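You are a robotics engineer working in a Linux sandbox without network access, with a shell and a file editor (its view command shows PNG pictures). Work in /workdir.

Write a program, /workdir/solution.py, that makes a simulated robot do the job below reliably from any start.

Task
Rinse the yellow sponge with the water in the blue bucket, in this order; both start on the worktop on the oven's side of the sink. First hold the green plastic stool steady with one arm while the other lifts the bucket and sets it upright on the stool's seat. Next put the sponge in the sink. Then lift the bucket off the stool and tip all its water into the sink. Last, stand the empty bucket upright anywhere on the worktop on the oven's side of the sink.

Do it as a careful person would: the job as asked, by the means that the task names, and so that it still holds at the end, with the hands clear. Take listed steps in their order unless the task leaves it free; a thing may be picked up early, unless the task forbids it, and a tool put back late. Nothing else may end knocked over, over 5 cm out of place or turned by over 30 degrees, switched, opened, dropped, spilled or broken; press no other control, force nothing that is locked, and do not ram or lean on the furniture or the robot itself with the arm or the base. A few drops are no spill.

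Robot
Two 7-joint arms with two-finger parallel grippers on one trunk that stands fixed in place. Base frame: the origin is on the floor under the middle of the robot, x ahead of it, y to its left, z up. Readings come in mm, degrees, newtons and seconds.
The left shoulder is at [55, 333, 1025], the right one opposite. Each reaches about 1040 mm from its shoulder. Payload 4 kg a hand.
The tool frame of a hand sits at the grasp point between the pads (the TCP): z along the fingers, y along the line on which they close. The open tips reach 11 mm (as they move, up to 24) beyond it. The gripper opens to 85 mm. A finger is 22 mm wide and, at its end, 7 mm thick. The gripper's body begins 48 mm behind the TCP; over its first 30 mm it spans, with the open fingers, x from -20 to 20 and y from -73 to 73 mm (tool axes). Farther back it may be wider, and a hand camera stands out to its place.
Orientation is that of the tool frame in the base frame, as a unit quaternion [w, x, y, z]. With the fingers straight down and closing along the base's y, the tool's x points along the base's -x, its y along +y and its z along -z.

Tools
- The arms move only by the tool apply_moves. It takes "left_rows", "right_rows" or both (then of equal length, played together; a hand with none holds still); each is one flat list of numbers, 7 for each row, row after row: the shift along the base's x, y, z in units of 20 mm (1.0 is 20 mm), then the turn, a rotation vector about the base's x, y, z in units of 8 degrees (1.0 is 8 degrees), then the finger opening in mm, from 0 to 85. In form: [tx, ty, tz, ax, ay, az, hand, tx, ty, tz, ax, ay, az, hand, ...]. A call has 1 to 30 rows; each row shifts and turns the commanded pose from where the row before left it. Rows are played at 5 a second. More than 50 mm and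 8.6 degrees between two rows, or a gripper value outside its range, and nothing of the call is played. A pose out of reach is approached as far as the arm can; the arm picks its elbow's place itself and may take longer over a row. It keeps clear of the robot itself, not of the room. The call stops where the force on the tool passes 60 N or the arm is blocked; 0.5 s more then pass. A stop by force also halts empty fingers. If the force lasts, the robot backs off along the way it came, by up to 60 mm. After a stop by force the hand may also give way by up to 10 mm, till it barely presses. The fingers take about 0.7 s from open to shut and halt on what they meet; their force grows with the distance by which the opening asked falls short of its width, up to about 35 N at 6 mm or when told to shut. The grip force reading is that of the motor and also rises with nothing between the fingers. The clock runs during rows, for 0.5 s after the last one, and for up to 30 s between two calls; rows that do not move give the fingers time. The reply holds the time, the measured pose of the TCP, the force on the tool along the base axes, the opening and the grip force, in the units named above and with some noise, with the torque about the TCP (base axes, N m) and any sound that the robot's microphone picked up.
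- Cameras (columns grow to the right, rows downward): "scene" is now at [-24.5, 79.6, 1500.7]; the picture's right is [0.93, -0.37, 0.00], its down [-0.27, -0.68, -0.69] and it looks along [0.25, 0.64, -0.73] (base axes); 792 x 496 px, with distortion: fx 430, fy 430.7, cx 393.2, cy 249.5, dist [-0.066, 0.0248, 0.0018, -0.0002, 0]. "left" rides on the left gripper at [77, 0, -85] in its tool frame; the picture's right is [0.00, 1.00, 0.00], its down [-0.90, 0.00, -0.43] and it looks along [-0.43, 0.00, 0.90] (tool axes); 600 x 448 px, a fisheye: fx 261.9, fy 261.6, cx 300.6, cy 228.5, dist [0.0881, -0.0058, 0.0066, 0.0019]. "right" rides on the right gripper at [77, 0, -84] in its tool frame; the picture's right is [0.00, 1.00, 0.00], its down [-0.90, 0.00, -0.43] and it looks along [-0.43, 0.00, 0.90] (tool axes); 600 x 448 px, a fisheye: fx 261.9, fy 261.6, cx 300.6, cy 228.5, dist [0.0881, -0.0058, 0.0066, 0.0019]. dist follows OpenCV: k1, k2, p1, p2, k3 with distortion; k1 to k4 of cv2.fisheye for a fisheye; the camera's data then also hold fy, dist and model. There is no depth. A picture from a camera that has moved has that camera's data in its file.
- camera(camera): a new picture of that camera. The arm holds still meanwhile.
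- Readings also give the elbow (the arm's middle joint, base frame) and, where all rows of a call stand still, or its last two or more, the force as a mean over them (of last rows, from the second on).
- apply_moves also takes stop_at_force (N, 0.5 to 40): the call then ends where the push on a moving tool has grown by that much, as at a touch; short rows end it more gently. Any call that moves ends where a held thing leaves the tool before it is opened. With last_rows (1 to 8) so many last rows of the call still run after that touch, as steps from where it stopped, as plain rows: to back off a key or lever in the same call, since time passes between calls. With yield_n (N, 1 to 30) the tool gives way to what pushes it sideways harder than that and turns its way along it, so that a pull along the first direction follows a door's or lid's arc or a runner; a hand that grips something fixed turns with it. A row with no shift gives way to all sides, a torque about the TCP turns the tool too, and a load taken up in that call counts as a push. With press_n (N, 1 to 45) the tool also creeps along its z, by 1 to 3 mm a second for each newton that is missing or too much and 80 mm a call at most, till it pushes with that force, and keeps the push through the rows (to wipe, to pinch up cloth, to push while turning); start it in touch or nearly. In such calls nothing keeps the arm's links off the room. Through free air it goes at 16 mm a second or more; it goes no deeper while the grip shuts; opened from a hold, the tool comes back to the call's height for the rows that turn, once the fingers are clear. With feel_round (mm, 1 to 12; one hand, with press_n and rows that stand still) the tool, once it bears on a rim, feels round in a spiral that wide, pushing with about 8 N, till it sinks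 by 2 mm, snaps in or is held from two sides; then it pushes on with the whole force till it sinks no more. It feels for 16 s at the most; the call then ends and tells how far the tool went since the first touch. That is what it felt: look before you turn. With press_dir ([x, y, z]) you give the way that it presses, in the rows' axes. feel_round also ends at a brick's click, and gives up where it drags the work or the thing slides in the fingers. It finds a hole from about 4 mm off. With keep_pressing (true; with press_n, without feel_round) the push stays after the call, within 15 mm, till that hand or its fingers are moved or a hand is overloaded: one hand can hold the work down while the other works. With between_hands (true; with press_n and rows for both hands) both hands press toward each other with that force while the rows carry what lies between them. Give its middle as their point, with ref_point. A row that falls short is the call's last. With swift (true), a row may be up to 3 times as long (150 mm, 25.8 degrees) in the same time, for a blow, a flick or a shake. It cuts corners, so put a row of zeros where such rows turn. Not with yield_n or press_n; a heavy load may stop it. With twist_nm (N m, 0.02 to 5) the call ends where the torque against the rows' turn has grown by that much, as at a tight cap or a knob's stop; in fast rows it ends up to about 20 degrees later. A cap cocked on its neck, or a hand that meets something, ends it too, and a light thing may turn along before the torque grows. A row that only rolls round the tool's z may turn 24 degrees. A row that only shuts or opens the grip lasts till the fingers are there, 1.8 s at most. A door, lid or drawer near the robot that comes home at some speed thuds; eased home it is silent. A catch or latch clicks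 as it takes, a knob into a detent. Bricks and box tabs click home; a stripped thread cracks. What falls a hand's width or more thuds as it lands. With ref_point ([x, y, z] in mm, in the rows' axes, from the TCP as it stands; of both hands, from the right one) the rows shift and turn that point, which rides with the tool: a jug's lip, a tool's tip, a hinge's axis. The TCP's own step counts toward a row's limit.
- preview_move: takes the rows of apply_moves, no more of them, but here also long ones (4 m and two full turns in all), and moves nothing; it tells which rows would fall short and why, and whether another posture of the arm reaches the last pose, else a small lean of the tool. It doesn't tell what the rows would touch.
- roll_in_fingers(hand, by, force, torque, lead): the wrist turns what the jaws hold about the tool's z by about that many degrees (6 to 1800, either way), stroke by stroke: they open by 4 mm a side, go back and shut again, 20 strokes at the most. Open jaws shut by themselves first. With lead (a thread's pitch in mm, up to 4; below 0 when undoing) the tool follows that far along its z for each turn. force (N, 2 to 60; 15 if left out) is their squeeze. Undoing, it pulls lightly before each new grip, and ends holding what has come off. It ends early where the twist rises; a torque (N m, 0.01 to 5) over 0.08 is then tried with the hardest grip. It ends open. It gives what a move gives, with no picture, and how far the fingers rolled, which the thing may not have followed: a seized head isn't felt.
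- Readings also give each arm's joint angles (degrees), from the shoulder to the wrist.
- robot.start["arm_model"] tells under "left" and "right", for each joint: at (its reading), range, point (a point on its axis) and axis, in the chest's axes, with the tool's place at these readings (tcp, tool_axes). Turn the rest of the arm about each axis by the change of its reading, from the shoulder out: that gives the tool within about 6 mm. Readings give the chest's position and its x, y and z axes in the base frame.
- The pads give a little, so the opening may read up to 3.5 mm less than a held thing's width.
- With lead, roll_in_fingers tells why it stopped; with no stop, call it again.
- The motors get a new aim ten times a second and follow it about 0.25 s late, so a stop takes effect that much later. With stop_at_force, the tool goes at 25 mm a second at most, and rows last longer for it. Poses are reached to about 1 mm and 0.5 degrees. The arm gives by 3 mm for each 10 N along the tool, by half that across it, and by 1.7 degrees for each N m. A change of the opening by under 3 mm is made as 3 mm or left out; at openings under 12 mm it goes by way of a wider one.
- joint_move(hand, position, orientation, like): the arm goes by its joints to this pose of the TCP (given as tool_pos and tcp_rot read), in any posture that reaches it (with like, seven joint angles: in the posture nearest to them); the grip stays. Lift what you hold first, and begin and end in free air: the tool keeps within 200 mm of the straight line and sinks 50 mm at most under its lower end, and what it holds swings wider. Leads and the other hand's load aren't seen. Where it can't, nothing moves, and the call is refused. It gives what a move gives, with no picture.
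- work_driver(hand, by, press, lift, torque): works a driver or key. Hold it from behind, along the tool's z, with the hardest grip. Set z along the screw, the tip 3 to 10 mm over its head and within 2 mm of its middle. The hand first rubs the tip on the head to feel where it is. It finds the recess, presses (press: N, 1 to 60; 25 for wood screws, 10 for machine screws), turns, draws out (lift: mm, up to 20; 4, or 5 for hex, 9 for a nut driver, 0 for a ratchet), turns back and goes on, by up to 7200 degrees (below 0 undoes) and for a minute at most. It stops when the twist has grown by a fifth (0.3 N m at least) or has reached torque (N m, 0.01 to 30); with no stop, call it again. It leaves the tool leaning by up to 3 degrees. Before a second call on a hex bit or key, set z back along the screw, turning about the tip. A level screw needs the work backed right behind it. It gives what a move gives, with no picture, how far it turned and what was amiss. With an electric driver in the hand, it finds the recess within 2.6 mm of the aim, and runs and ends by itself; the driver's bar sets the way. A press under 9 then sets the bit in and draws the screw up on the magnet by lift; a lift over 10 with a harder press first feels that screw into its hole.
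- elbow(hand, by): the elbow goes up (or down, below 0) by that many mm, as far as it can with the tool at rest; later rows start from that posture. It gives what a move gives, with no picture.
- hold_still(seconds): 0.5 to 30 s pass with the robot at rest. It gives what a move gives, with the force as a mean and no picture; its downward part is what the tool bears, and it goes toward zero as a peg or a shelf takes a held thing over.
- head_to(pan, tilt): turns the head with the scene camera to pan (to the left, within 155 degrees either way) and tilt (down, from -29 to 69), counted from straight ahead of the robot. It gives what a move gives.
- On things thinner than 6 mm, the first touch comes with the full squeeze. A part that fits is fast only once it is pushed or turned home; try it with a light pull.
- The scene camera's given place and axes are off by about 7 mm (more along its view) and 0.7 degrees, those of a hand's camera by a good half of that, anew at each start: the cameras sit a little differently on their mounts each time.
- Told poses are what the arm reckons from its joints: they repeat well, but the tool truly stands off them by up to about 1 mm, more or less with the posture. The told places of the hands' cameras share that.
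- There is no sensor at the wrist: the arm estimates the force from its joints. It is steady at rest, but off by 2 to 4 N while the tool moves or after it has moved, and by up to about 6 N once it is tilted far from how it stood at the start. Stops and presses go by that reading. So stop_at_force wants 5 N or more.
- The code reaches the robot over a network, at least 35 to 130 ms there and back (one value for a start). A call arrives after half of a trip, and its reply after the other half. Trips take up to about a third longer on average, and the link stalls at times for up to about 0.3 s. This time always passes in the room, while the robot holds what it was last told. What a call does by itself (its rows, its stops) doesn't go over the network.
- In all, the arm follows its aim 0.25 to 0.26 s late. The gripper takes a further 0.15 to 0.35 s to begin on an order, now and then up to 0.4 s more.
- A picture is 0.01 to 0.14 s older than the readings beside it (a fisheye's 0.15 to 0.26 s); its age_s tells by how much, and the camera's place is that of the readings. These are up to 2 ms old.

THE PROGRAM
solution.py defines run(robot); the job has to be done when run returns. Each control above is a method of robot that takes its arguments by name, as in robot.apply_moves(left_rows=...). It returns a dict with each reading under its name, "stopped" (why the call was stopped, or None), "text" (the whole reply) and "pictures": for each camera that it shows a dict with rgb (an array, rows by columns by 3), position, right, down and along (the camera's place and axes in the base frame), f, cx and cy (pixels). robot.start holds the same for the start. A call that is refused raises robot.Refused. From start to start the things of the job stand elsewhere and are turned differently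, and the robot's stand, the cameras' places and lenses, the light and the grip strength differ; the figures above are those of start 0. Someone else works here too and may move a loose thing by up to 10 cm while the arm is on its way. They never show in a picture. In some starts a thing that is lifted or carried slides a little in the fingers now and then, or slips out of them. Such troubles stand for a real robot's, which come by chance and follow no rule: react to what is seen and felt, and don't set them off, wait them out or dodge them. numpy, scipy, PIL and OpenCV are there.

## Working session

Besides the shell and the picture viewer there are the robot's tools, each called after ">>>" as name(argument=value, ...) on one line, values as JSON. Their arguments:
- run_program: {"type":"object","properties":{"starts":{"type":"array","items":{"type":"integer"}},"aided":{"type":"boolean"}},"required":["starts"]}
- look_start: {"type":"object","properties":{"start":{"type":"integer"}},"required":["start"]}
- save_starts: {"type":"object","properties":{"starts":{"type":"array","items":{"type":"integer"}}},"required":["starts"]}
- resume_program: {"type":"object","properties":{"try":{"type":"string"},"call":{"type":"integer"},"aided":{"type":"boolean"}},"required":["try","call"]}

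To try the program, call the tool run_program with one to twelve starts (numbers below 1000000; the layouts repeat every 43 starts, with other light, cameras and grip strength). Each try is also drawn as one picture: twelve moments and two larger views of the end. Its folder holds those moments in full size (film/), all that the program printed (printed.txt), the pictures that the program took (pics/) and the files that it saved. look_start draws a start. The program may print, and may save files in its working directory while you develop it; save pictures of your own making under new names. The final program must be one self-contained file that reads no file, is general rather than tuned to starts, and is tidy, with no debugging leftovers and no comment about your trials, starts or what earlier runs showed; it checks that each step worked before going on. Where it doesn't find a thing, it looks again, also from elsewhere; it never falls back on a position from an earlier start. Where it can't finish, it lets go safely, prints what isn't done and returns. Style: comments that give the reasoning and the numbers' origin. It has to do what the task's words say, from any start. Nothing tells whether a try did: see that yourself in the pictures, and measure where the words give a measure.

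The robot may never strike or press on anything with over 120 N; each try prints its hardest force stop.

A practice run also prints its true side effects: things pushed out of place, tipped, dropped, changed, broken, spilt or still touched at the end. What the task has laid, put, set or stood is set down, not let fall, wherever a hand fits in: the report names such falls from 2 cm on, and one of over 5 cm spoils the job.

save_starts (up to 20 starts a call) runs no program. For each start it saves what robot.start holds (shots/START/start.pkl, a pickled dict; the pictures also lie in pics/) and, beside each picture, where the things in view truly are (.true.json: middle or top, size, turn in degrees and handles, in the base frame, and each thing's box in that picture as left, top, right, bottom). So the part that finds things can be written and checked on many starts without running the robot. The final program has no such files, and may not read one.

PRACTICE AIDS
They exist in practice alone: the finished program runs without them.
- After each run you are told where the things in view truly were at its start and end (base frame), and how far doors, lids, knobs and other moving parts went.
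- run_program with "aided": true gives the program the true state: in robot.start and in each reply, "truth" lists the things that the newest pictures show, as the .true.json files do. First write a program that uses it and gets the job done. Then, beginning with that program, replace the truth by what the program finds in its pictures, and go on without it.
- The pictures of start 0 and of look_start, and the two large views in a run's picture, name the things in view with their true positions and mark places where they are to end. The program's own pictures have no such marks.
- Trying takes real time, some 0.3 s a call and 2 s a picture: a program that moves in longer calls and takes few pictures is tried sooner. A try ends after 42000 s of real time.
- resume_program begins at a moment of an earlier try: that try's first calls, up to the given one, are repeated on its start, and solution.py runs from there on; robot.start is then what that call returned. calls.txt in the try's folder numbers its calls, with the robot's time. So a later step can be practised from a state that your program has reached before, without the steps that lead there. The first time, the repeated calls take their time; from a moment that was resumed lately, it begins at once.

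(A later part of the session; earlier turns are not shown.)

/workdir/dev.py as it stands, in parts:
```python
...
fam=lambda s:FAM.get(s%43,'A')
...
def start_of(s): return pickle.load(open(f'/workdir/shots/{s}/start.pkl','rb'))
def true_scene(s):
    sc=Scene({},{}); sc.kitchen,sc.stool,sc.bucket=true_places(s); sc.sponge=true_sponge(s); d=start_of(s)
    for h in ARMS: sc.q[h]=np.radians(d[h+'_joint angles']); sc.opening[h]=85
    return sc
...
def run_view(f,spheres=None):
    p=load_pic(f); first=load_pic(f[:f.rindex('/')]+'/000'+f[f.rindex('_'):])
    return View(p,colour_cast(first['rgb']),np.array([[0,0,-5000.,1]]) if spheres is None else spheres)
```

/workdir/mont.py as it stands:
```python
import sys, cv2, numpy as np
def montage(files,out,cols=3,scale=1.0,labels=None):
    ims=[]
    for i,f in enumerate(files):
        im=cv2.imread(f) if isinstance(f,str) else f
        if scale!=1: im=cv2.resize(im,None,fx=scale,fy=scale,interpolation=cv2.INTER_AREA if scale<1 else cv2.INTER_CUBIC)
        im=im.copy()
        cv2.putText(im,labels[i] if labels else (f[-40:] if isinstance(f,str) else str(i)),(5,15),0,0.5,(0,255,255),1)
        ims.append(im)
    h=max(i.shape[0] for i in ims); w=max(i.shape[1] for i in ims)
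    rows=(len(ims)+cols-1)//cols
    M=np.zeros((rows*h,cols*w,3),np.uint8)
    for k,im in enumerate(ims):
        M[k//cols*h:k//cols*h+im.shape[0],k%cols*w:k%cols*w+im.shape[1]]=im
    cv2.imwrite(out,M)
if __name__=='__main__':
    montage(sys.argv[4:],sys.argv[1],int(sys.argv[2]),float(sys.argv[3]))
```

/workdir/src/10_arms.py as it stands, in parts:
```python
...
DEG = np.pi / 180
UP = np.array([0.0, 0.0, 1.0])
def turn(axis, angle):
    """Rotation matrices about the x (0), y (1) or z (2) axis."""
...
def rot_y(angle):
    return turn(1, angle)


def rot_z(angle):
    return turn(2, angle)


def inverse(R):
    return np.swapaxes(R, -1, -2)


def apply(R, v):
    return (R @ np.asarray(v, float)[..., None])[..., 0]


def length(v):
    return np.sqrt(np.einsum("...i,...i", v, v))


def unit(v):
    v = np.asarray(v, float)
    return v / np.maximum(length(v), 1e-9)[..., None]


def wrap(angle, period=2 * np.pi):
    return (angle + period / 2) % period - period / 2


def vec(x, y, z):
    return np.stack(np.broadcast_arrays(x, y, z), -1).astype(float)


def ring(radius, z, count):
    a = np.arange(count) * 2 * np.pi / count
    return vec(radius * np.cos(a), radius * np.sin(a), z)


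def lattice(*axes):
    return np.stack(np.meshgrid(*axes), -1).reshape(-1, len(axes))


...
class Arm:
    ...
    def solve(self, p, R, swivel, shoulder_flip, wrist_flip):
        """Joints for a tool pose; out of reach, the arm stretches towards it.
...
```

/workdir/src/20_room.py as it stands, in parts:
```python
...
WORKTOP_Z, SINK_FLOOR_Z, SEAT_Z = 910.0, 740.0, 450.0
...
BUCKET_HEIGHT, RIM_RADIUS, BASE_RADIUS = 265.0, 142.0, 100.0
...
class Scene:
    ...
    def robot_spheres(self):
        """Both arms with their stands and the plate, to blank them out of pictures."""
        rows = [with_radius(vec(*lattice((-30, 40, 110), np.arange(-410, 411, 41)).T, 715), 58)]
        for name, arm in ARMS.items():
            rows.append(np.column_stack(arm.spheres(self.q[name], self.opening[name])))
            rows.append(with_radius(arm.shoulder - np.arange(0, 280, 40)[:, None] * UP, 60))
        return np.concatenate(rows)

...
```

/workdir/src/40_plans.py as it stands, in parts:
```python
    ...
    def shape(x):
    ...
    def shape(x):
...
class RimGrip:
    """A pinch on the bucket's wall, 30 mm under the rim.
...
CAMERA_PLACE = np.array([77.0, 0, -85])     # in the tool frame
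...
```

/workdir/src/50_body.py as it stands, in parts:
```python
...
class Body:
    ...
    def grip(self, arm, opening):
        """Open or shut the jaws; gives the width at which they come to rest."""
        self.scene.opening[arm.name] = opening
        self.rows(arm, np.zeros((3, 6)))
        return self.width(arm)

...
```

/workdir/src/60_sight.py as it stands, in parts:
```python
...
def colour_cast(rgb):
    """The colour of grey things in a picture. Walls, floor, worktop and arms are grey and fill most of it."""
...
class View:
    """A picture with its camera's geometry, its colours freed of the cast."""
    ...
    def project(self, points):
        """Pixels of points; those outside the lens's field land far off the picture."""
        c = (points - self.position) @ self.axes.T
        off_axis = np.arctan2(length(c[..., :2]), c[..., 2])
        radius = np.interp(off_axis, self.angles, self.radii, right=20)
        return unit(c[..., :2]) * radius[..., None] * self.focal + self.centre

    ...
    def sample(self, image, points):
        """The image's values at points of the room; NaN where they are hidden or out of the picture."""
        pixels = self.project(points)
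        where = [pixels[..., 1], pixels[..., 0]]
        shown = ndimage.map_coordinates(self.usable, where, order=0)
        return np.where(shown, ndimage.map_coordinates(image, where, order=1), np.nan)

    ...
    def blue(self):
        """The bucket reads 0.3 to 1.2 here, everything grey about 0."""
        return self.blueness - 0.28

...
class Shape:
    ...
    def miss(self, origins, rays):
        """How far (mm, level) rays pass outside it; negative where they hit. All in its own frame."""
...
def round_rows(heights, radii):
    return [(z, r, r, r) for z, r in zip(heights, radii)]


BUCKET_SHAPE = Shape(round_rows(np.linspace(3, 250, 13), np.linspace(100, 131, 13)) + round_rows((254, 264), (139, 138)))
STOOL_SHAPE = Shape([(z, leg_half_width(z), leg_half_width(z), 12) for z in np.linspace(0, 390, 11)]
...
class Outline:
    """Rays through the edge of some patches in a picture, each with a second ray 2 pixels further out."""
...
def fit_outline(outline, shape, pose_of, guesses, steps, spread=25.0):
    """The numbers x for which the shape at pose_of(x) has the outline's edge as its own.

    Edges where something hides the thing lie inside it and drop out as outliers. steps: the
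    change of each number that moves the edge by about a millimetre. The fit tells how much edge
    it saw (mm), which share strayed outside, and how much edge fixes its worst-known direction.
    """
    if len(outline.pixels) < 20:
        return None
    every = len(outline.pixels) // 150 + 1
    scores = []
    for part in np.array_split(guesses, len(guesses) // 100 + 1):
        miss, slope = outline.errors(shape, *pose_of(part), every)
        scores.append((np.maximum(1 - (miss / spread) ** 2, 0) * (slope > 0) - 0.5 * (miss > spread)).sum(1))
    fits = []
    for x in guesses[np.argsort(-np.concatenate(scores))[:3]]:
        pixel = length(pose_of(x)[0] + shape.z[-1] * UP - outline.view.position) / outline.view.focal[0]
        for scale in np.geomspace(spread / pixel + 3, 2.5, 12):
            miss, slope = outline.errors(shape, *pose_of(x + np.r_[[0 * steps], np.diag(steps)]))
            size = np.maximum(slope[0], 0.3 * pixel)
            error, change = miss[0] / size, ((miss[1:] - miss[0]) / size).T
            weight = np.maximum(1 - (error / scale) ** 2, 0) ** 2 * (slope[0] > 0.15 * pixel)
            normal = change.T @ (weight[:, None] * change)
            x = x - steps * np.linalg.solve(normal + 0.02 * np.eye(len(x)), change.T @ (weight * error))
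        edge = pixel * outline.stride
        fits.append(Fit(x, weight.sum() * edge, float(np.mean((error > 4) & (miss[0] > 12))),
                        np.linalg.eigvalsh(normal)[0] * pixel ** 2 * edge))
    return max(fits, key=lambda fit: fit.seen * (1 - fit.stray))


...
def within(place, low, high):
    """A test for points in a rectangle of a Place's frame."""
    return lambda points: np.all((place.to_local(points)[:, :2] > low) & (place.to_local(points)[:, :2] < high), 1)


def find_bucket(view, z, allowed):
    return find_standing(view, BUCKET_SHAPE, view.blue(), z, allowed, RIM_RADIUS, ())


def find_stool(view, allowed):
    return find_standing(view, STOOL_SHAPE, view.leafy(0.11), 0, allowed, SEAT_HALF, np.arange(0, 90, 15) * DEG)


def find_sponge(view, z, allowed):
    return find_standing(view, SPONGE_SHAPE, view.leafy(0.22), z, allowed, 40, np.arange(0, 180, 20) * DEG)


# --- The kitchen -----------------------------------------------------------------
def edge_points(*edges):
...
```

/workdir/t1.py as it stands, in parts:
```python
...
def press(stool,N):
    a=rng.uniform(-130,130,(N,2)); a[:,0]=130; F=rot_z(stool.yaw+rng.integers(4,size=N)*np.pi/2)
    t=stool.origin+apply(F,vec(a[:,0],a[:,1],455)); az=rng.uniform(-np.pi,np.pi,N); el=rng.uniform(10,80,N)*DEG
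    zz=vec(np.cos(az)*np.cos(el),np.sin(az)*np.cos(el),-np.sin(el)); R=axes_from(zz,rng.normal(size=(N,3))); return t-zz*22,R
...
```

View /workdir/v/a.png

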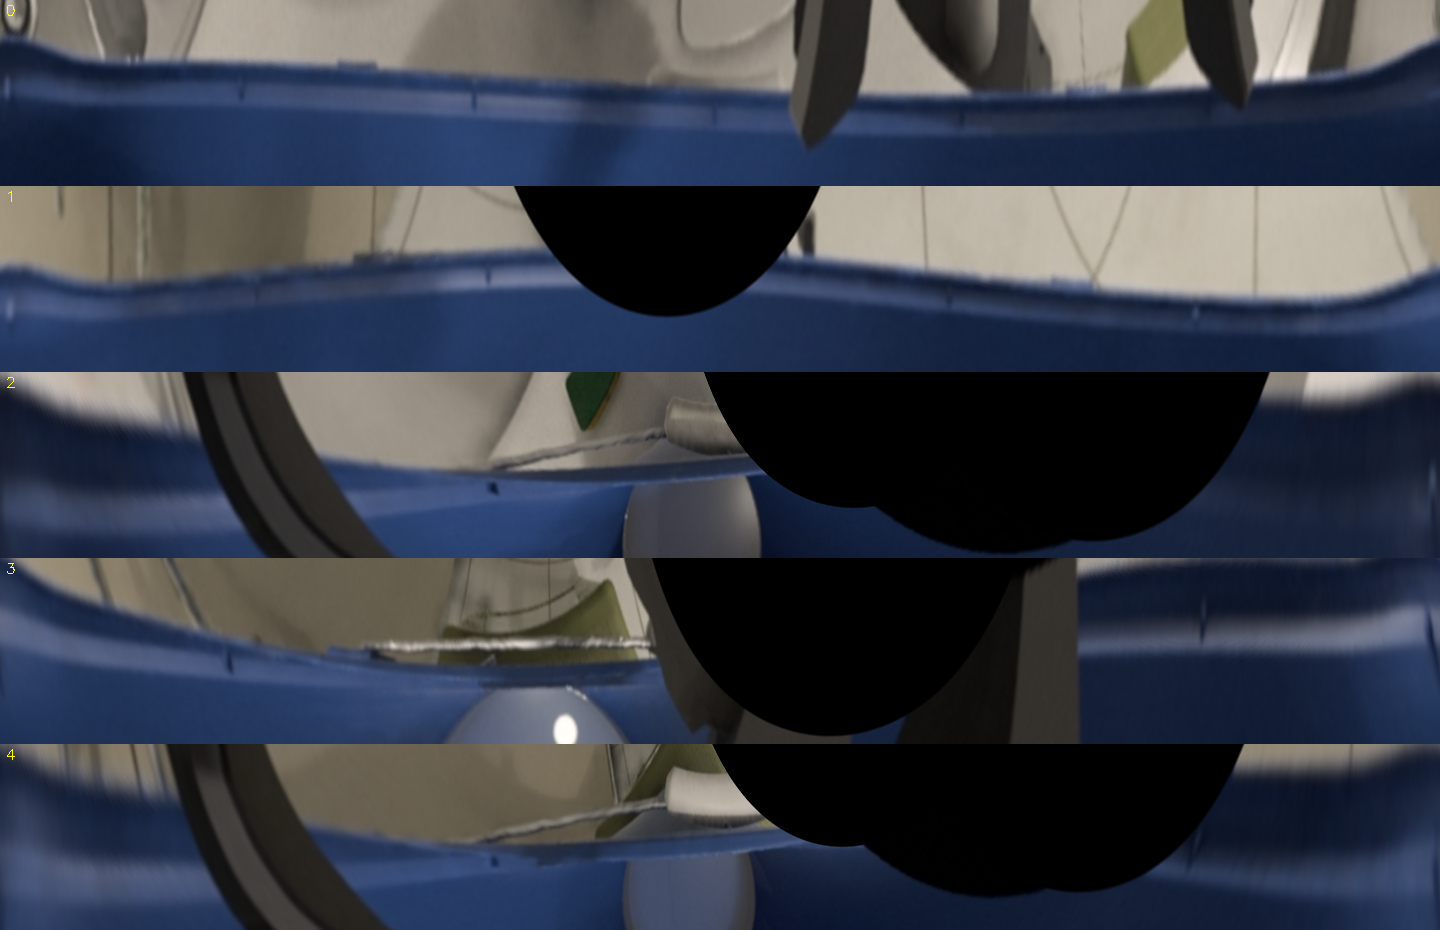

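```bash
cd /workdir; cat runs/013_start6/printed.txt | cut -c1-150; P=runs/013_start6/pics; python3 mont.py v/a.png 4 0.8 $P/012*png $P/026*png $P/039*png $P/052*png $P/065*png $P/078*png $P/091*png $P/103*png
```

```text
180 0 no
165 33 true rel 157 pinched sag 1 twist -0 slide 0 yaw -1 (res 0) w 14.1 Fz 3.1
    lifted sag 1 twist 1 slide -1 yaw -0 (res 0) w 13.7 Fz -12.6
    later  sag 1 twist 1 slide 1 yaw -1 (res 1) w 13.7 Fz -12.5
    down   sag 1 twist 0 slide 0 yaw -1 (res 0) w 13.7 Fz -4.8
  43.0 free | b [224.0, 679.0, 1042.0] yaw 146.0 tilt 0 st [434.0, 242.0] -26.0 sp [69.0, 1009.0, 926.0] 
140 45 true rel -143 pinched sag -2 twist -1 slide 2 yaw -2 (res 3) w 9.9 Fz 8.7
    lifted sag -8 twist 1 slide 3 yaw -1 (res 4) w 8.0 Fz -12.7
    later  sag -9 twist 1 slide 2 yaw -2 (res 2) w 8.0 Fz -14.6
    down   sag -2 twist -1 slide 3 yaw -2 (res 2) w 9.9 Fz 6.1
  80.9 free | b [219.0, 676.0, 1042.0] yaw 149.0 tilt 0 st [434.0, 242.0] -26.0 sp [69.0, 1009.0, 926.0] 
120 18 true rel 120 pinched sag 0 twist -0 slide 0 yaw -0 (res 0) w 13.7 Fz 0.5
    lifted sag -1 twist 1 slide 0 yaw 0 (res 1) w 13.7 Fz -12.7
    later  sag -1 twist 1 slide 0 yaw 0 (res 0) w 13.7 Fz -13.2
    down   sag -0 twist -1 slide 1 yaw -1 (res 0) w 13.7 Fz -4.7
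 121.0 free | b [219.0, 678.0, 1042.0] yaw 149.0 tilt 0 st [434.0, 242.0] -26.0 sp [69.0, 1009.0, 926.0] 
107 0 no
180 45 true rel 171 pinched sag -2 twist 1 slide 2 yaw 1 (res 2) w 13.3 Fz 10.2
    lifted sag -8 twist 0 slide 3 yaw -1 (res 2) w 9.9 Fz -10.9
    later  sag -8 twist 0 slide 4 yaw -1 (res 2) w 9.9 Fz -11.4
    down   sag -3 twist 2 slide 1 yaw 0 (res 2) w 12.5 Fz 9.0
 158.7 free | b [216.0, 678.0, 1042.0] yaw 150.0 tilt 0 st [434.0, 242.0] -26.0 sp [69.0, 1009.0, 926.0] 
140 0 no
120 45 true rel -123 pinched sag -2 twist -0 slide 1 yaw -3 (res 3) w 10.3 Fz 6.5
    lifted sag -9 twist 1 slide 3 yaw -1 (res 2) w 8.0 Fz -13.3
    later  sag -9 twist 1 slide 3 yaw -1 (res 2) w 8.0 Fz -14.1
    down   sag -1 twist -1 slide 3 yaw -2 (res 2) w 10.3 Fz 4.2
 198.8 free | b [213.0, 673.0, 1042.0] yaw 152.0 tilt 0 st [434.0, 242.0] -26.0 sp [69.0, 1009.0, 926.0] [ WARN:0@0.007] global loadsave.cpp:275 findDecoder imread_('runs/013_start6/pics/012*png'): can't open/read file: check file path/integrity
Traceback (most recent call last):
  File "/workdir/mont.py", line 17, in <module>
    montage(sys.argv[4:],sys.argv[1],int(sys.argv[2]),float(sys.argv[3]))
    ~~~~~~~^^^^^^^^^^^^^^^^^^^^^^^^^^^^^^^^^^^^^^^^^^^^^^^^^^^^^^^^^^^^^^
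  File "/workdir/mont.py", line 6, in montage
    if scale!=1: im=cv2.resize(im,None,fx=scale,fy=scale,interpolation=cv2.INTER_AREA if scale<1 else cv2.INTER_CUBIC)
                    ~~~~~~~~~~^^^^^^^^^^^^^^^^^^^^^^^^^^^^^^^^^^^^^^^^^^^^^^^^^^^^^^^^^^^^^^^^^^^^^^^^^^^^^^^^^^^^^^^^
cv2.error: OpenCV(4.12.0) /io/opencv/modules/imgproc/src/resize.cpp:4208: error: (-215:Assertion failed) !ssize.empty() in function 'resize'
```

View /workdir/v/a.png

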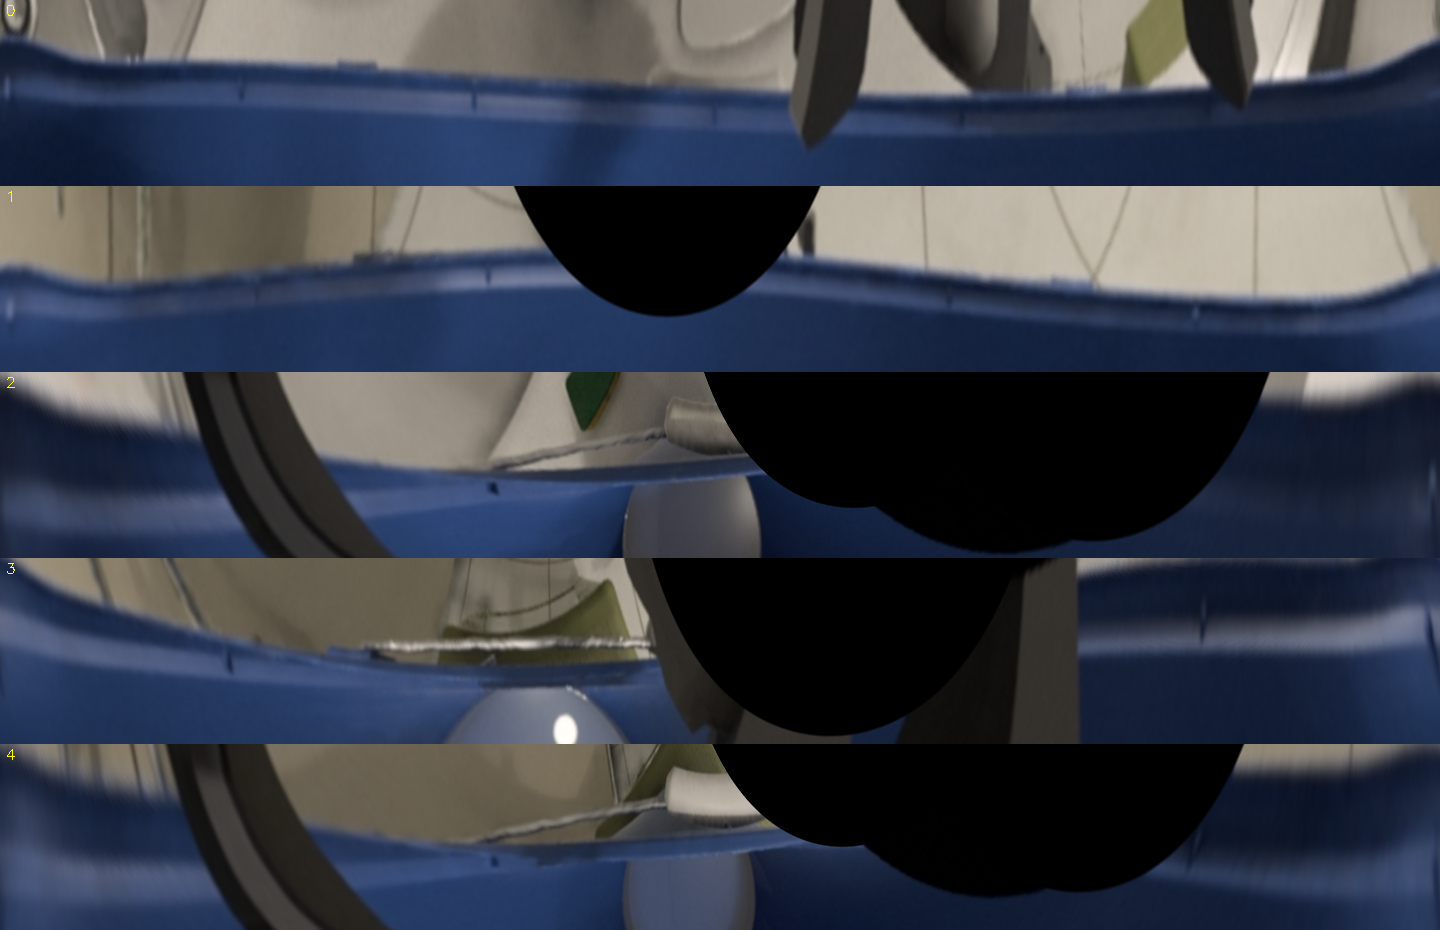

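```bash
cd /workdir; grep -E "rel|later" runs/013_start26/printed.txt | cut -c1-110; P=runs/013_start26/pics; Q=runs/013_start6/pics; python3 mont.py v/a.png 4 0.8 $P/019*png $P/039*png $P/059*png $P/078*png $P/097*png $P/118*png $Q/020*png $Q/041*png
```

```text
180 0 true rel -180 pinched sag -2 twist -0 slide -2 yaw -0 (res 2) w 6.4 Fz 2.4
    later  sag -5 twist 0 slide -2 yaw 1 (res 3) w 6.4 Fz -7.6
165 33 true rel 163 pinched sag -1 twist 1 slide 0 yaw -1 (res 3) w 8.8 Fz 3.0
    later  sag -7 twist -1 slide 1 yaw -0 (res 3) w 7.6 Fz -11.5
140 45 true rel 143 pinched sag -2 twist 1 slide 3 yaw 3 (res 2) w 10.0 Fz 13.3
    later  sag -8 twist -1 slide 3 yaw 2 (res 2) w 8.0 Fz -12.1
120 18 true rel 121 pinched sag 0 twist -0 slide 1 yaw -2 (res 1) w 13.2 Fz 0.4
    later  sag -6 twist 1 slide 2 yaw -3 (res 2) w 7.6 Fz -10.2
180 45 true rel 177 pinched sag -2 twist 1 slide 1 yaw 2 (res 2) w 11.2 Fz 10.5
    later  sag -7 twist 0 slide 3 yaw -0 (res 2) w 8.4 Fz -11.4
120 45 true rel -117 pinched sag -2 twist 0 slide 2 yaw 3 (res 2) w 10.4 Fz 8.5
    later  sag -11 twist 1 slide 21 yaw 0 (res 0) w 8.0 Fz -8.7
```

View /workdir/v/a.png

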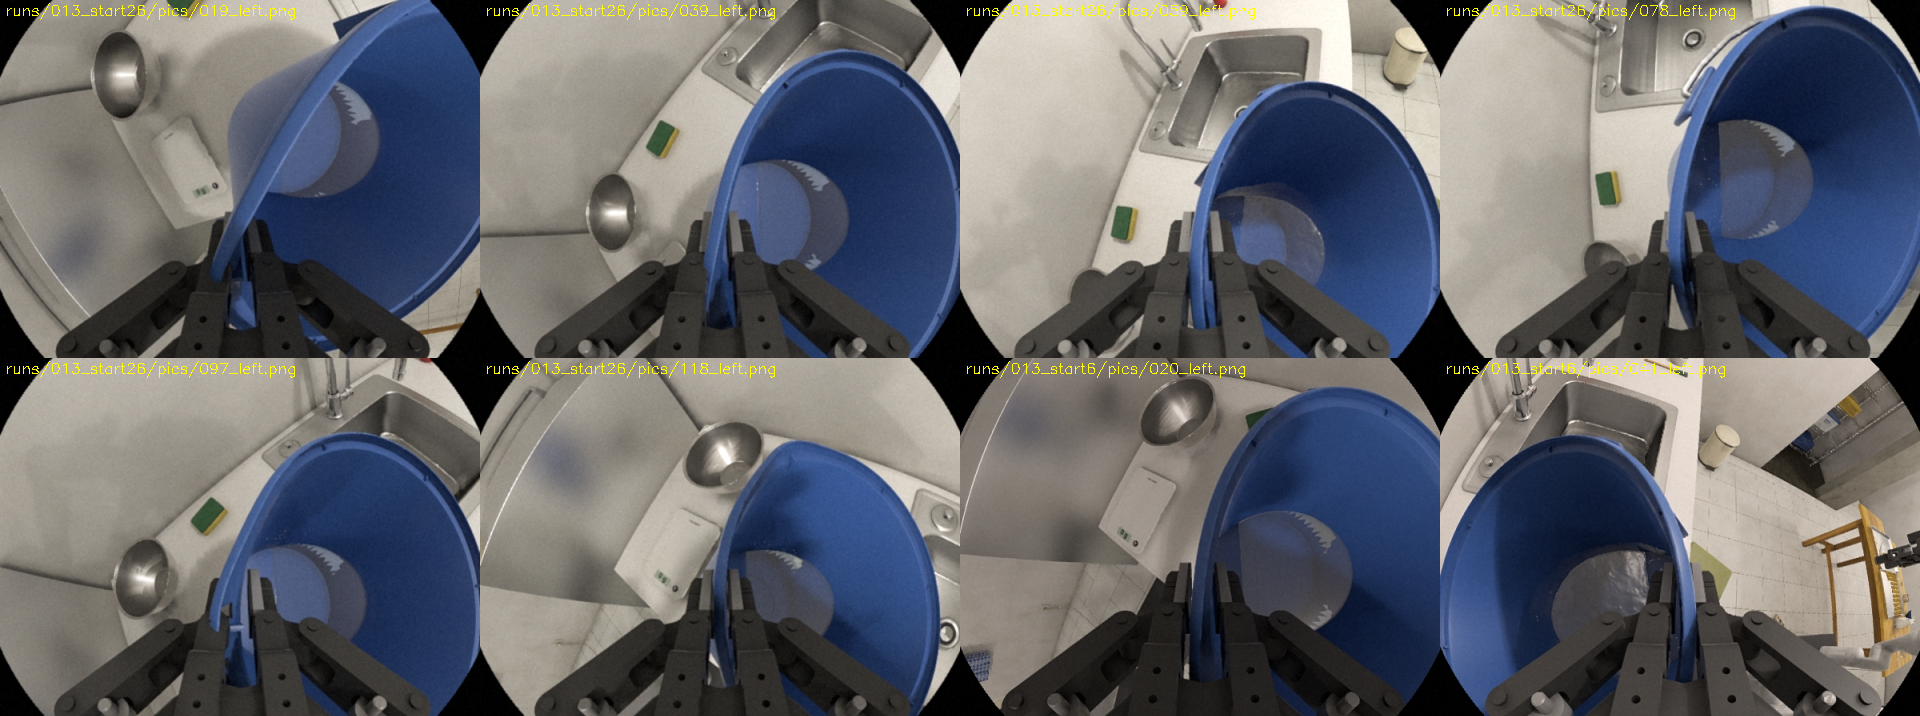

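```bash
cd /workdir; export OMP_NUM_THREADS=1; python3 - <<'E'
s=open('src/60_sight.py').read()
s=s.replace("round_rows((254, 264), (139, 138)))","round_rows((255, 265), (141, 141)))")
s=s.replace("np.geomspace(spread / pixel + 3, 2.5, 12)","np.geomspace(spread / pixel + 3, max(2.5, 5 / pixel), 12)")
open('src/60_sight.py','w').write(s)
E
cat > t14.py <<'E'
from dev import *
from mont import montage
CAM_AXES=np.array([[0,1,0],[-.9,0,-.43],[-.43,0,.9]]); CAM_AXES=unit(CAM_AXES)
def tool_of(v):
    R=v.axes.T@CAM_AXES; return v.position-R@CAMERA_PLACE,R
def inhand(v,grip,p,R):
    mask=cv2.morphologyEx(np.uint8(v.blue()>0),cv2.MORPH_OPEN,np.ones((3,3),np.uint8))
    _,labels,stats,_=cv2.connectedComponentsWithStats(mask); good=stats[:,4]>1500; good[0]=False
    def pose_of(x):
        B=R@inverse(rot_y(-x[...,0])@turn(0,x[...,1])@rot_z(x[...,2])@grip.axes)
        return p-apply(B,grip.POINT+vec(x[...,4],0,x[...,3])),B
    g=lattice(np.arange(-12,19,5)*DEG,np.array([-8,0,8])*DEG,np.array([-5,0,5])*DEG,[0,10,20],[0])
    o=Outline(v,ndimage.binary_fill_holes(good[labels]))
    f=fit_outline(o,BUCKET_SHAPE,pose_of,g,np.array([1/200,1/200,1/200,1,1]),spread=15)
    return f,o,pose_of
ims=[]
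for run,cases in (('013_start26',[(12,19,0,'-2 -2 | -5 -2'),(32,39,33,'-1 0 | -7 1'),(52,59,45,'-2 3 | -8 3'),(71,78,18,'0 1 | -6 2'),(91,97,45,'-2 1| -7 3'),(112,118,45,'-2 2 | -11 21')]),('013_start6',[(13,20,33,'1 0|1 1'),(34,41,45,'-2 2|-9 2'),(59,66,18,'0 0|-1 0')]),('012_start3',[(36,45,0,'0 0| 11 19'),(101,114,45,'? | 10 19')])):
  for a,b,lean,tr in cases:
    print(run,lean,'true',tr)
    for n in (a,b):
        fn='runs/%s/pics/%03d_left.png'%(run,n); v=run_view(fn); p,R=tool_of(v); m=v.blue()>0
        t=time.time(); fits=[inhand(v,RimGrip(lean*DEG,fl),p,R) for fl in (1,-1)]; f,o,po=max(fits,key=lambda f:f[0].seen*(1-f[0].stray))
        print('    sag %.1f twist %.1f yaw %.1f slide %.1f rad %.1f'%(*(f.x[:3]/DEG),*f.x[3:]),'seen %.0f stray %.2f firm %.2f  %.1fs'%(*f[1:],time.time()-t))
        if n==b:
            im=cv2.imread(fn); base,B=po(f.x)
            for P in (ring(141,265,200),ring(100,0,100)):
                for u in v.project(base+P@B.T): cv2.circle(im,tuple(int(k) for k in u),1,(0,255,255),-1)
            ims.append(im)
montage(ims,'v/a.png',4,.8)
E
python3 t14.py
```

```text
013_start26 0 true -2 -2 | -5 -2
    sag 5.4 twist 0.8 yaw 1.4 slide -5.0 rad -1.9 seen 158 stray 0.00 firm 2.68  0.1s
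    sag 2.5 twist 12.3 yaw -4.3 slide -3.3 rad -3.6 seen 158 stray 0.01 firm 2.83  0.1s
013_start26 33 true -1 0 | -7 1
    sag -0.6 twist -1.2 yaw 2.8 slide -3.7 rad -3.8 seen 382 stray 0.00 firm 0.59  0.2s
    sag -6.1 twist -1.8 yaw 4.8 slide -3.9 rad -4.3 seen 292 stray 0.00 firm 1.13  0.1s
013_start26 45 true -2 3 | -8 3
    sag -0.3 twist -0.7 yaw 4.2 slide 5.5 rad -0.7 seen 367 stray 0.00 firm 0.44  0.1s
    sag -5.5 twist -4.4 yaw 6.4 slide -1.6 rad -1.7 seen 292 stray 0.00 firm 0.23  0.1s
013_start26 18 true 0 1 | -6 2
    sag 0.0 twist -0.4 yaw -0.7 slide 3.6 rad 2.7 seen 292 stray 0.00 firm 4.14  0.1s
    sag -4.2 twist -1.6 yaw -4.4 slide 8.6 rad -0.5 seen 310 stray 0.00 firm 2.11  0.1s
013_start26 45 true -2 1| -7 3
    sag 8.0 twist -18.0 yaw 21.6 slide -41.1 rad 4.8 seen 259 stray 0.00 firm 0.09  0.2s
    sag -5.4 twist 4.3 yaw 4.1 slide 12.7 rad -2.1 seen 274 stray 0.00 firm 0.35  0.1s
013_start26 45 true -2 2 | -11 21
    sag -4.9 twist 4.5 yaw 2.4 slide 7.1 rad -1.8 seen 326 stray 0.00 firm 0.26  0.1s
    sag -10.7 twist 1.2 yaw -1.6 slide 25.3 rad 3.6 seen 369 stray 0.00 firm 2.11  0.2s
013_start6 33 true 1 0|1 1
    sag 1.6 twist -4.2 yaw 3.3 slide -13.6 rad 0.2 seen 363 stray 0.00 firm 0.59  0.1s
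    sag 1.4 twist -4.4 yaw 3.0 slide -14.9 rad 0.0 seen 253 stray 0.00 firm 0.21  0.1s
013_start6 45 true -2 2|-9 2
    sag -0.9 twist -1.2 yaw -3.0 slide 4.4 rad -3.2 seen 362 stray 0.00 firm 0.28  0.1s
    sag -7.2 twist -1.1 yaw -4.0 slide 6.7 rad -3.1 seen 315 stray 0.00 firm 0.90  0.1s
013_start6 18 true 0 0|-1 0
    sag 0.4 twist -1.6 yaw -0.6 slide -1.4 rad 3.3 seen 262 stray 0.00 firm 1.57  0.2s
    sag 0.3 twist -2.4 yaw -0.9 slide -1.4 rad 3.9 seen 192 stray 0.00 firm 0.68  0.2s
012_start3 0 true 0 0| 11 19
    sag 10.1 twist -2.5 yaw -16.8 slide -37.3 rad 14.6 seen 24 stray 0.41 firm 0.00  0.2s
    sag 23.2 twist 3.2 yaw 6.2 slide -109.7 rad 3.9 seen 1 stray 0.01 firm -0.00  0.2s
012_start3 45 true ? | 10 19
    sag 1.4 twist -0.3 yaw 2.8 slide -6.6 rad 4.8 seen 388 stray 0.00 firm 0.53  0.2s
    sag -2.2 twist -5.9 yaw 1.1 slide -8.0 rad 2.6 seen 376 stray 0.00 firm 0.70  0.1s
```

```bash
cd /workdir; export OMP_NUM_THREADS=1
python3 - <<'E'
s=open('src/60_sight.py').read()
i=s.index('# --- The kitchen ---')
s=s[:i]+'''# --- Which way the bucket is turned ----------------------------------------------
HEADINGS = np.arange(72) * 5 * DEG


def spout_evidence(view, base):
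    """For each heading of the bail: how well the rim's outline fits a spout on the opposite side.

    The spout stands out by 11 mm and fades within 25 degrees either way.
    """
    rays = Outline(view, ndimage.binary_fill_holes(view.blue() > 0), most=4000).rays[0]
    offsets = view.position + rays * (base[2] + BUCKET_HEIGHT - view.position[2]) / rays[:, 2:] - base
    bulge = length(offsets[:, :2]) - RIM_RADIUS
    # Only where the rim itself is the outline, not the wall under it or something in front.
    on_rim = (bulge > -8) & (bulge < 22) & (bulge < BUCKET_SHAPE.miss(view.position - base, rays) + 1)
    bins = np.round(np.arctan2(offsets[on_rim, 1], offsets[on_rim, 0]) / HEADINGS[1]).astype(int) % len(HEADINGS)
    seen = np.unique(bins)
    if len(seen) < 20:
        return np.zeros(len(HEADINGS))
    bulge, angle = np.array([np.median(bulge[on_rim][bins == k]) for k in seen]), HEADINGS[seen]
    rest = bulge - 11 * np.maximum(1 - np.abs(wrap(angle - HEADINGS[:, None] - np.pi)) / (25 * DEG), 0)
    # What is left is the camera's error: the rim a little larger, off centre or oval.
    smooth = np.stack([angle * 0 + 1, np.cos(angle), np.sin(angle), 0.3 * np.cos(2 * angle), 0.3 * np.sin(2 * angle)], 1)
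    weight = np.ones_like(rest)
    for _ in range(5):
        normal = np.einsum("hb,bi,bj->hij", weight, smooth, smooth) + 0.3 * np.eye(5)
        error = rest - np.linalg.solve(normal, ((weight * rest) @ smooth)[..., None])[..., 0] @ smooth.T
        weight = 1 / (1 + (error / 3) ** 2)
    return weight.sum(1)


def grip_evidence(view, base):
    """For each heading of the bail: whether its white grip shows against the blue wall, 146 mm out and 237 up."""
    angle = HEADINGS[:, None, None] + np.linspace(-12, 12, 5)[:, None] * DEG
    outward = vec(np.cos(angle), np.sin(angle), 0)
    points = base + 146 * outward + np.array([231, 237, 243])[:, None] * UP
    rays = unit(points - view.position)
    telling = (np.sum(rays * outward, -1) < -0.25) & (BUCKET_SHAPE.miss(view.position - base, rays) < -12)
    white = np.where(telling, np.sign(-view.sample(view.blue(), points)), np.nan)
    return 0.5 * np.nansum(np.fmax.reduce(white, -1), 1)


def likeliest_heading(evidence):
    """The heading with the most evidence, and its lead over any more than 35 degrees from it."""
    evidence = ndimage.gaussian_filter1d(evidence, 1, mode="wrap")
    best = HEADINGS[evidence.argmax()]
    return best, evidence.max() - evidence[np.abs(wrap(HEADINGS - best)) > 35 * DEG].max()


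'''+s[i:]
open('src/60_sight.py','w').write(s)
E
cat > t15.py <<'E'
from dev import *
import sys
def one(v,z,allowed,yaw):
    f=find_bucket(v,z,allowed)
    if not f or f.seen<120 or f.firmness<20: return '%-19s'%'-',0
    b=np.r_[f.x,z]; a,g=spout_evidence(v,b),grip_evidence(v,b)
    return ' '.join('%4d/%4.1f'%(wrap(h-yaw)/DEG,c) for h,c in map(likeliest_heading,(a,g))),a+g
for s in range(int(sys.argv[1]),43,2):
    d=start_of(s); sc=true_scene(s); K=sc.kitchen; o='%2d %s'%(s,fam(s)); E=np.zeros(72)
    for n in ('scene','left','right'):
        p=d['pictures'][n]; v=View(p,colour_cast(p['rgb']),sc.robot_spheres())
        t,e=one(v,WORKTOP_Z,within(K,(-850,-400),(-150,350)),sc.bucket.yaw); o+=' | '+t; E=E+e
    h,c=likeliest_heading(E); print(o,'=> %d %.1f'%(wrap(h-sc.bucket.yaw)/DEG,c),'BAD' if c>1.5 and abs(wrap(h-sc.bucket.yaw))>25*DEG else '',flush=True)
if sys.argv[1]=='0':
  for f,c,yaw,z in (('009_left',(208,747),-84,910),('093_left',(583,266),-45,450),('032_left',(208,747),-84,910),('098_left',(583,266),-45,450),('057_left',(582,266),-45,450),('059_scene',(582,266),-45,450)):
    v=run_view('runs/012_start3/pics/'+f+'.png'); al=lambda P:length(P[:,:2]-c)<300; fit=find_bucket(v,z,al); print(99,f,fit.x-c,np.round(fit[1:],2).tolist(),one(v,z,al,(yaw-90)*DEG)[0])
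E
(python3 t15.py 0 > /tmp/a0 & python3 t15.py 1 > /tmp/a1; wait); cat /tmp/a0 /tmp/a1 | sort -n
```

```text
 0 A | -                   | -130/ 0.0  170/ 0.9 | -                   => 170 0.9 
 1 B |   -9/ 0.2   -9/ 0.0 |   -9/ 0.0   -9/ 0.0 | -                   => -9 0.2 
 2 C |   24/ 0.0    0/ 0.0 |    0/ 0.0    0/ 0.0 |    0/ 0.0    0/ 0.0 => 24 0.0 
 3 A | -166/ 0.1   34/ 1.8 |  173/ 0.0  173/ 0.0 | -                   => 34 1.7 BAD
 4 C |   80/ 2.5   24/ 0.0 | -                   | -                   => 80 2.5 BAD
 5 B |  145/ 0.0   -9/ 1.3 |  145/ 0.0   -9/ 1.1 | -                   => -9 2.8 
 6 A |   76/ 2.0  -54/ 0.0 |  -54/ 0.0  -54/ 0.0 | -                   => 76 2.0 BAD
 7 A | -                   |  -89/ 0.0  -89/ 0.0 | -                   => -89 0.0 
 8 B |    3/ 0.8  -75/ 1.1 | -                   | -                   => 3 0.8 
 9 D |    0/ 1.2   75/ 1.6 | -                   | -                   => 75 0.2 
10 D |    1/ 1.7   55/ 2.2 |   -8/ 2.0   50/ 1.9 | -134/ 0.0 -134/ 0.0 => -3 2.8 
11 A |    0/ 0.0   -9/ 0.0 |   -9/ 0.0   -9/ 0.0 | -                   => 0 0.0 
12 A | -                   |   67/ 0.0   67/ 0.0 | -                   => 67 0.0 
13 B |   84/ 1.7 -131/ 0.0 | -131/ 0.0 -131/ 0.0 | -                   => 84 1.7 BAD
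14 A |   26/ 0.0   -4/ 0.0 |   -4/ 0.0   -4/ 0.0 | -                   => 26 0.0 
15 B |  -88/ 0.0  -88/ 0.0 |  -88/ 0.0  -88/ 0.0 | -                   => -88 0.0 
16 D | -134/ 0.0   71/ 2.4 |   11/ 0.0   65/ 1.3 | -                   => 71 3.6 BAD
17 A | -                   |   71/ 0.0  -13/ 2.3 | -                   => -13 2.3 
18 D |   81/ 0.2  -18/ 0.0 |  -18/ 0.0  -18/ 0.0 | -                   => 81 0.2 
19 A |   -3/ 0.7   16/ 0.9 |    1/ 1.6  171/ 0.0 | -                   => 1 2.4 
20 D |  -11/ 0.0 -167/ 0.5 |  -11/ 0.0  -11/ 0.0 |  -11/ 0.0  -11/ 0.0 => -11 0.0 
21 B | -178/ 0.0   76/ 0.4 | -178/ 0.0   52/ 1.1 | -                   => 47 0.4 
22 A |    3/ 0.7   48/ 2.1 | -171/ 0.0  147/ 0.1 | -                   => 48 1.4 
23 D |  132/ 0.6  -62/ 1.0 |   42/ 0.0   42/ 0.0 |   42/ 0.0  -36/ 1.6 => -32 0.7 
24 D |  140/ 0.0    4/ 1.8 |  140/ 0.0   19/ 0.8 | -                   => 9 2.1 
25 A | -                   |   73/ 0.2    9/ 0.0 | -                   => 73 0.2 
26 A | -                   |   29/ 0.0   29/ 0.0 | -                   => 29 0.0 
27 B |  -80/ 0.0  -80/ 0.0 |  -80/ 0.0  -80/ 0.0 | -                   => -80 0.0 
28 C |    0/ 2.7  -86/ 0.0 | -                   |  -86/ 0.0  -86/ 0.0 => 0 2.7 
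29 E | -176/ 0.0  -72/ 1.5 | -                   | -                   => -72 1.5 BAD
30 C | -129/ 0.0   45/ 1.3 | -129/ 0.0   10/ 2.1 | -129/ 0.0  101/ 1.8 => 10 0.4 
31 B |  -87/ 0.0  -87/ 0.0 |  -87/ 0.0  -87/ 0.0 | -                   => -87 0.0 
32 A | -                   |   -6/ 0.0   -6/ 0.0 | -                   => -6 0.0 
33 A | -                   |   13/ 0.0  -36/ 0.3 | -                   => -36 0.3 
34 A |   68/ 0.0 -102/ 0.0 | -102/ 0.0  163/ 1.8 | -                   => 68 0.0 
35 D |   52/ 0.1  -38/ 0.0 | -                   | -                   => 52 0.1 
36 A | -                   | -166/ 0.0 -166/ 0.0 | -                   => -166 0.0 
37 B |   58/ 0.0  -72/ 1.8 |   58/ 0.0  -76/ 1.9 | -                   => -72 3.7 BAD
38 D |  -38/ 0.0  -38/ 0.0 |  -38/ 0.0  -38/ 0.0 |  -38/ 0.0  -38/ 0.0 => -38 0.0 
39 A | -                   |  -88/ 0.0  -88/ 0.0 | -                   => -88 0.0 
40 A | -180/ 0.0 -180/ 0.0 | -180/ 0.0   75/ 1.9 | -                   => 59 0.6 
41 C |   72/ 1.8   31/ 0.0 |   31/ 0.0  152/ 0.7 |   31/ 0.0   31/ 0.0 => 72 1.8 BAD
42 D |    5/ 1.2  -59/ 1.8 | -                   |   75/ 0.0   -4/ 1.3 => 5 2.2 
99 009_left [2. 5.] [482.01, 0.02, 138.88]   -1/ 5.7  173/ 0.0
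99 032_left [-2. -4.] [340.34, 0.0, 53.88]   -1/ 1.2  173/ 0.0
99 057_left [ 2. -4.] [309.44, 0.0, 75.69]    0/ 0.8   -9/ 1.4
99 059_scene [13. -4.] [145.45, 0.0, 18.83] -                  
99 093_left [-8. -1.] [553.26, 0.0, 151.57]    0/ 3.0  135/ 0.0
99 098_left [22.  7.] [379.81, 0.13, 59.27]    0/ 3.3  135/ 0.0
```

```bash
cd /workdir; export OMP_NUM_THREADS=1; cat >> dev.py <<'E'
def overlay(f,v,shape,base,B,col=(0,255,255),im=None):
    im=cv2.imread(f) if im is None else im
    px=np.moveaxis(np.mgrid[:v.size[1],:v.size[0]][::-1],0,-1).astype(float)
    m=np.uint8(shape.miss(apply(inverse(B),v.position-base),v.rays(px)@B)<0)
    im[(m>0)&(cv2.erode(m,np.ones((3,3),np.uint8))==0)]=col; return im
E
cat > t16.py <<'E'
from dev import *
from mont import montage
ims=[]; P='runs/012_start3/pics/'
for f,c,z in (('098_left',(583,266),450),('032_left',(208,747),910),('150_left',(232,866),910)):
    f=P+f+'.png'; v=run_view(f); fit=find_bucket(v,z,lambda P:length(P[:,:2]-c)<300); print(fit.x-c,fit[1:])
    im=overlay(f,v,BUCKET_SHAPE,np.r_[c,z],np.eye(3),(0,0,255)); ims.append(overlay(f,v,BUCKET_SHAPE,np.r_[fit.x,z],np.eye(3),im=im))
for f in ('012_right','016_right','019_right'):
    f=P+f+'.png'; v=run_view(f); c=(579,255); fit=find_stool(v,lambda P:length(P[:,:2]-c)<1500); print(fit and (fit.x[:2]-c,fit.x[2]/DEG,fit[1:]))
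    im=overlay(f,v,STOOL_SHAPE,np.r_[c,0],rot_z(-9*DEG),(0,0,255)); ims.append(overlay(f,v,STOOL_SHAPE,np.r_[fit.x[:2],0],rot_z(fit.x[2]),im=im) if fit else im)
for f,c,z in (('071_left',(110,963),910),('075_left',(110,963),910),('088_left',(555,813),740)):
    f=P+f+'.png'; v=run_view(f); fit=find_sponge(v,z,lambda P:length(P[:,:2]-c)<300); print(fit.x[:2]-c,fit.x[2]/DEG,fit[1:])
    ims.append(overlay(f,v,SPONGE_SHAPE,np.r_[fit.x[:2],z],rot_z(fit.x[2])))
montage(ims,'v/a.png',3,.9)
E
python3 t16.py
```

```text
[22.  7.] (np.float64(379.80850795306645), 0.1257396449704142, np.float64(59.26842940173765))
[-2. -4.] (np.float64(340.3446297694383), 0.0, np.float64(53.87512885675121))
[19.  8.] (np.float64(295.486010632637), 0.1949286846275753, np.float64(45.814361840489504))
(array([-6.,  5.]), np.float64(80.89894341221289), (np.float64(853.4278015403185), 0.0, np.float64(183.06843476350332)))
None
(array([ -11., -282.]), np.float64(1.6662362645480362), (np.float64(257.15241808923497), 0.2169934640522876, np.float64(9.787555475191432)))
[2. 7.] 15.193810751544262 (np.float64(94.1653358828633), 0.027491408934707903, np.float64(24.641671404327955))
[6. 6.] 23.71014263012766 (np.float64(138.06658497636246), 0.018957345971563982, np.float64(27.197599625300423))
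[-7. -6.] 69.85802417178381 (np.float64(123.58953325276104), 0.33756345177664976, np.float64(27.139174827989148))
```

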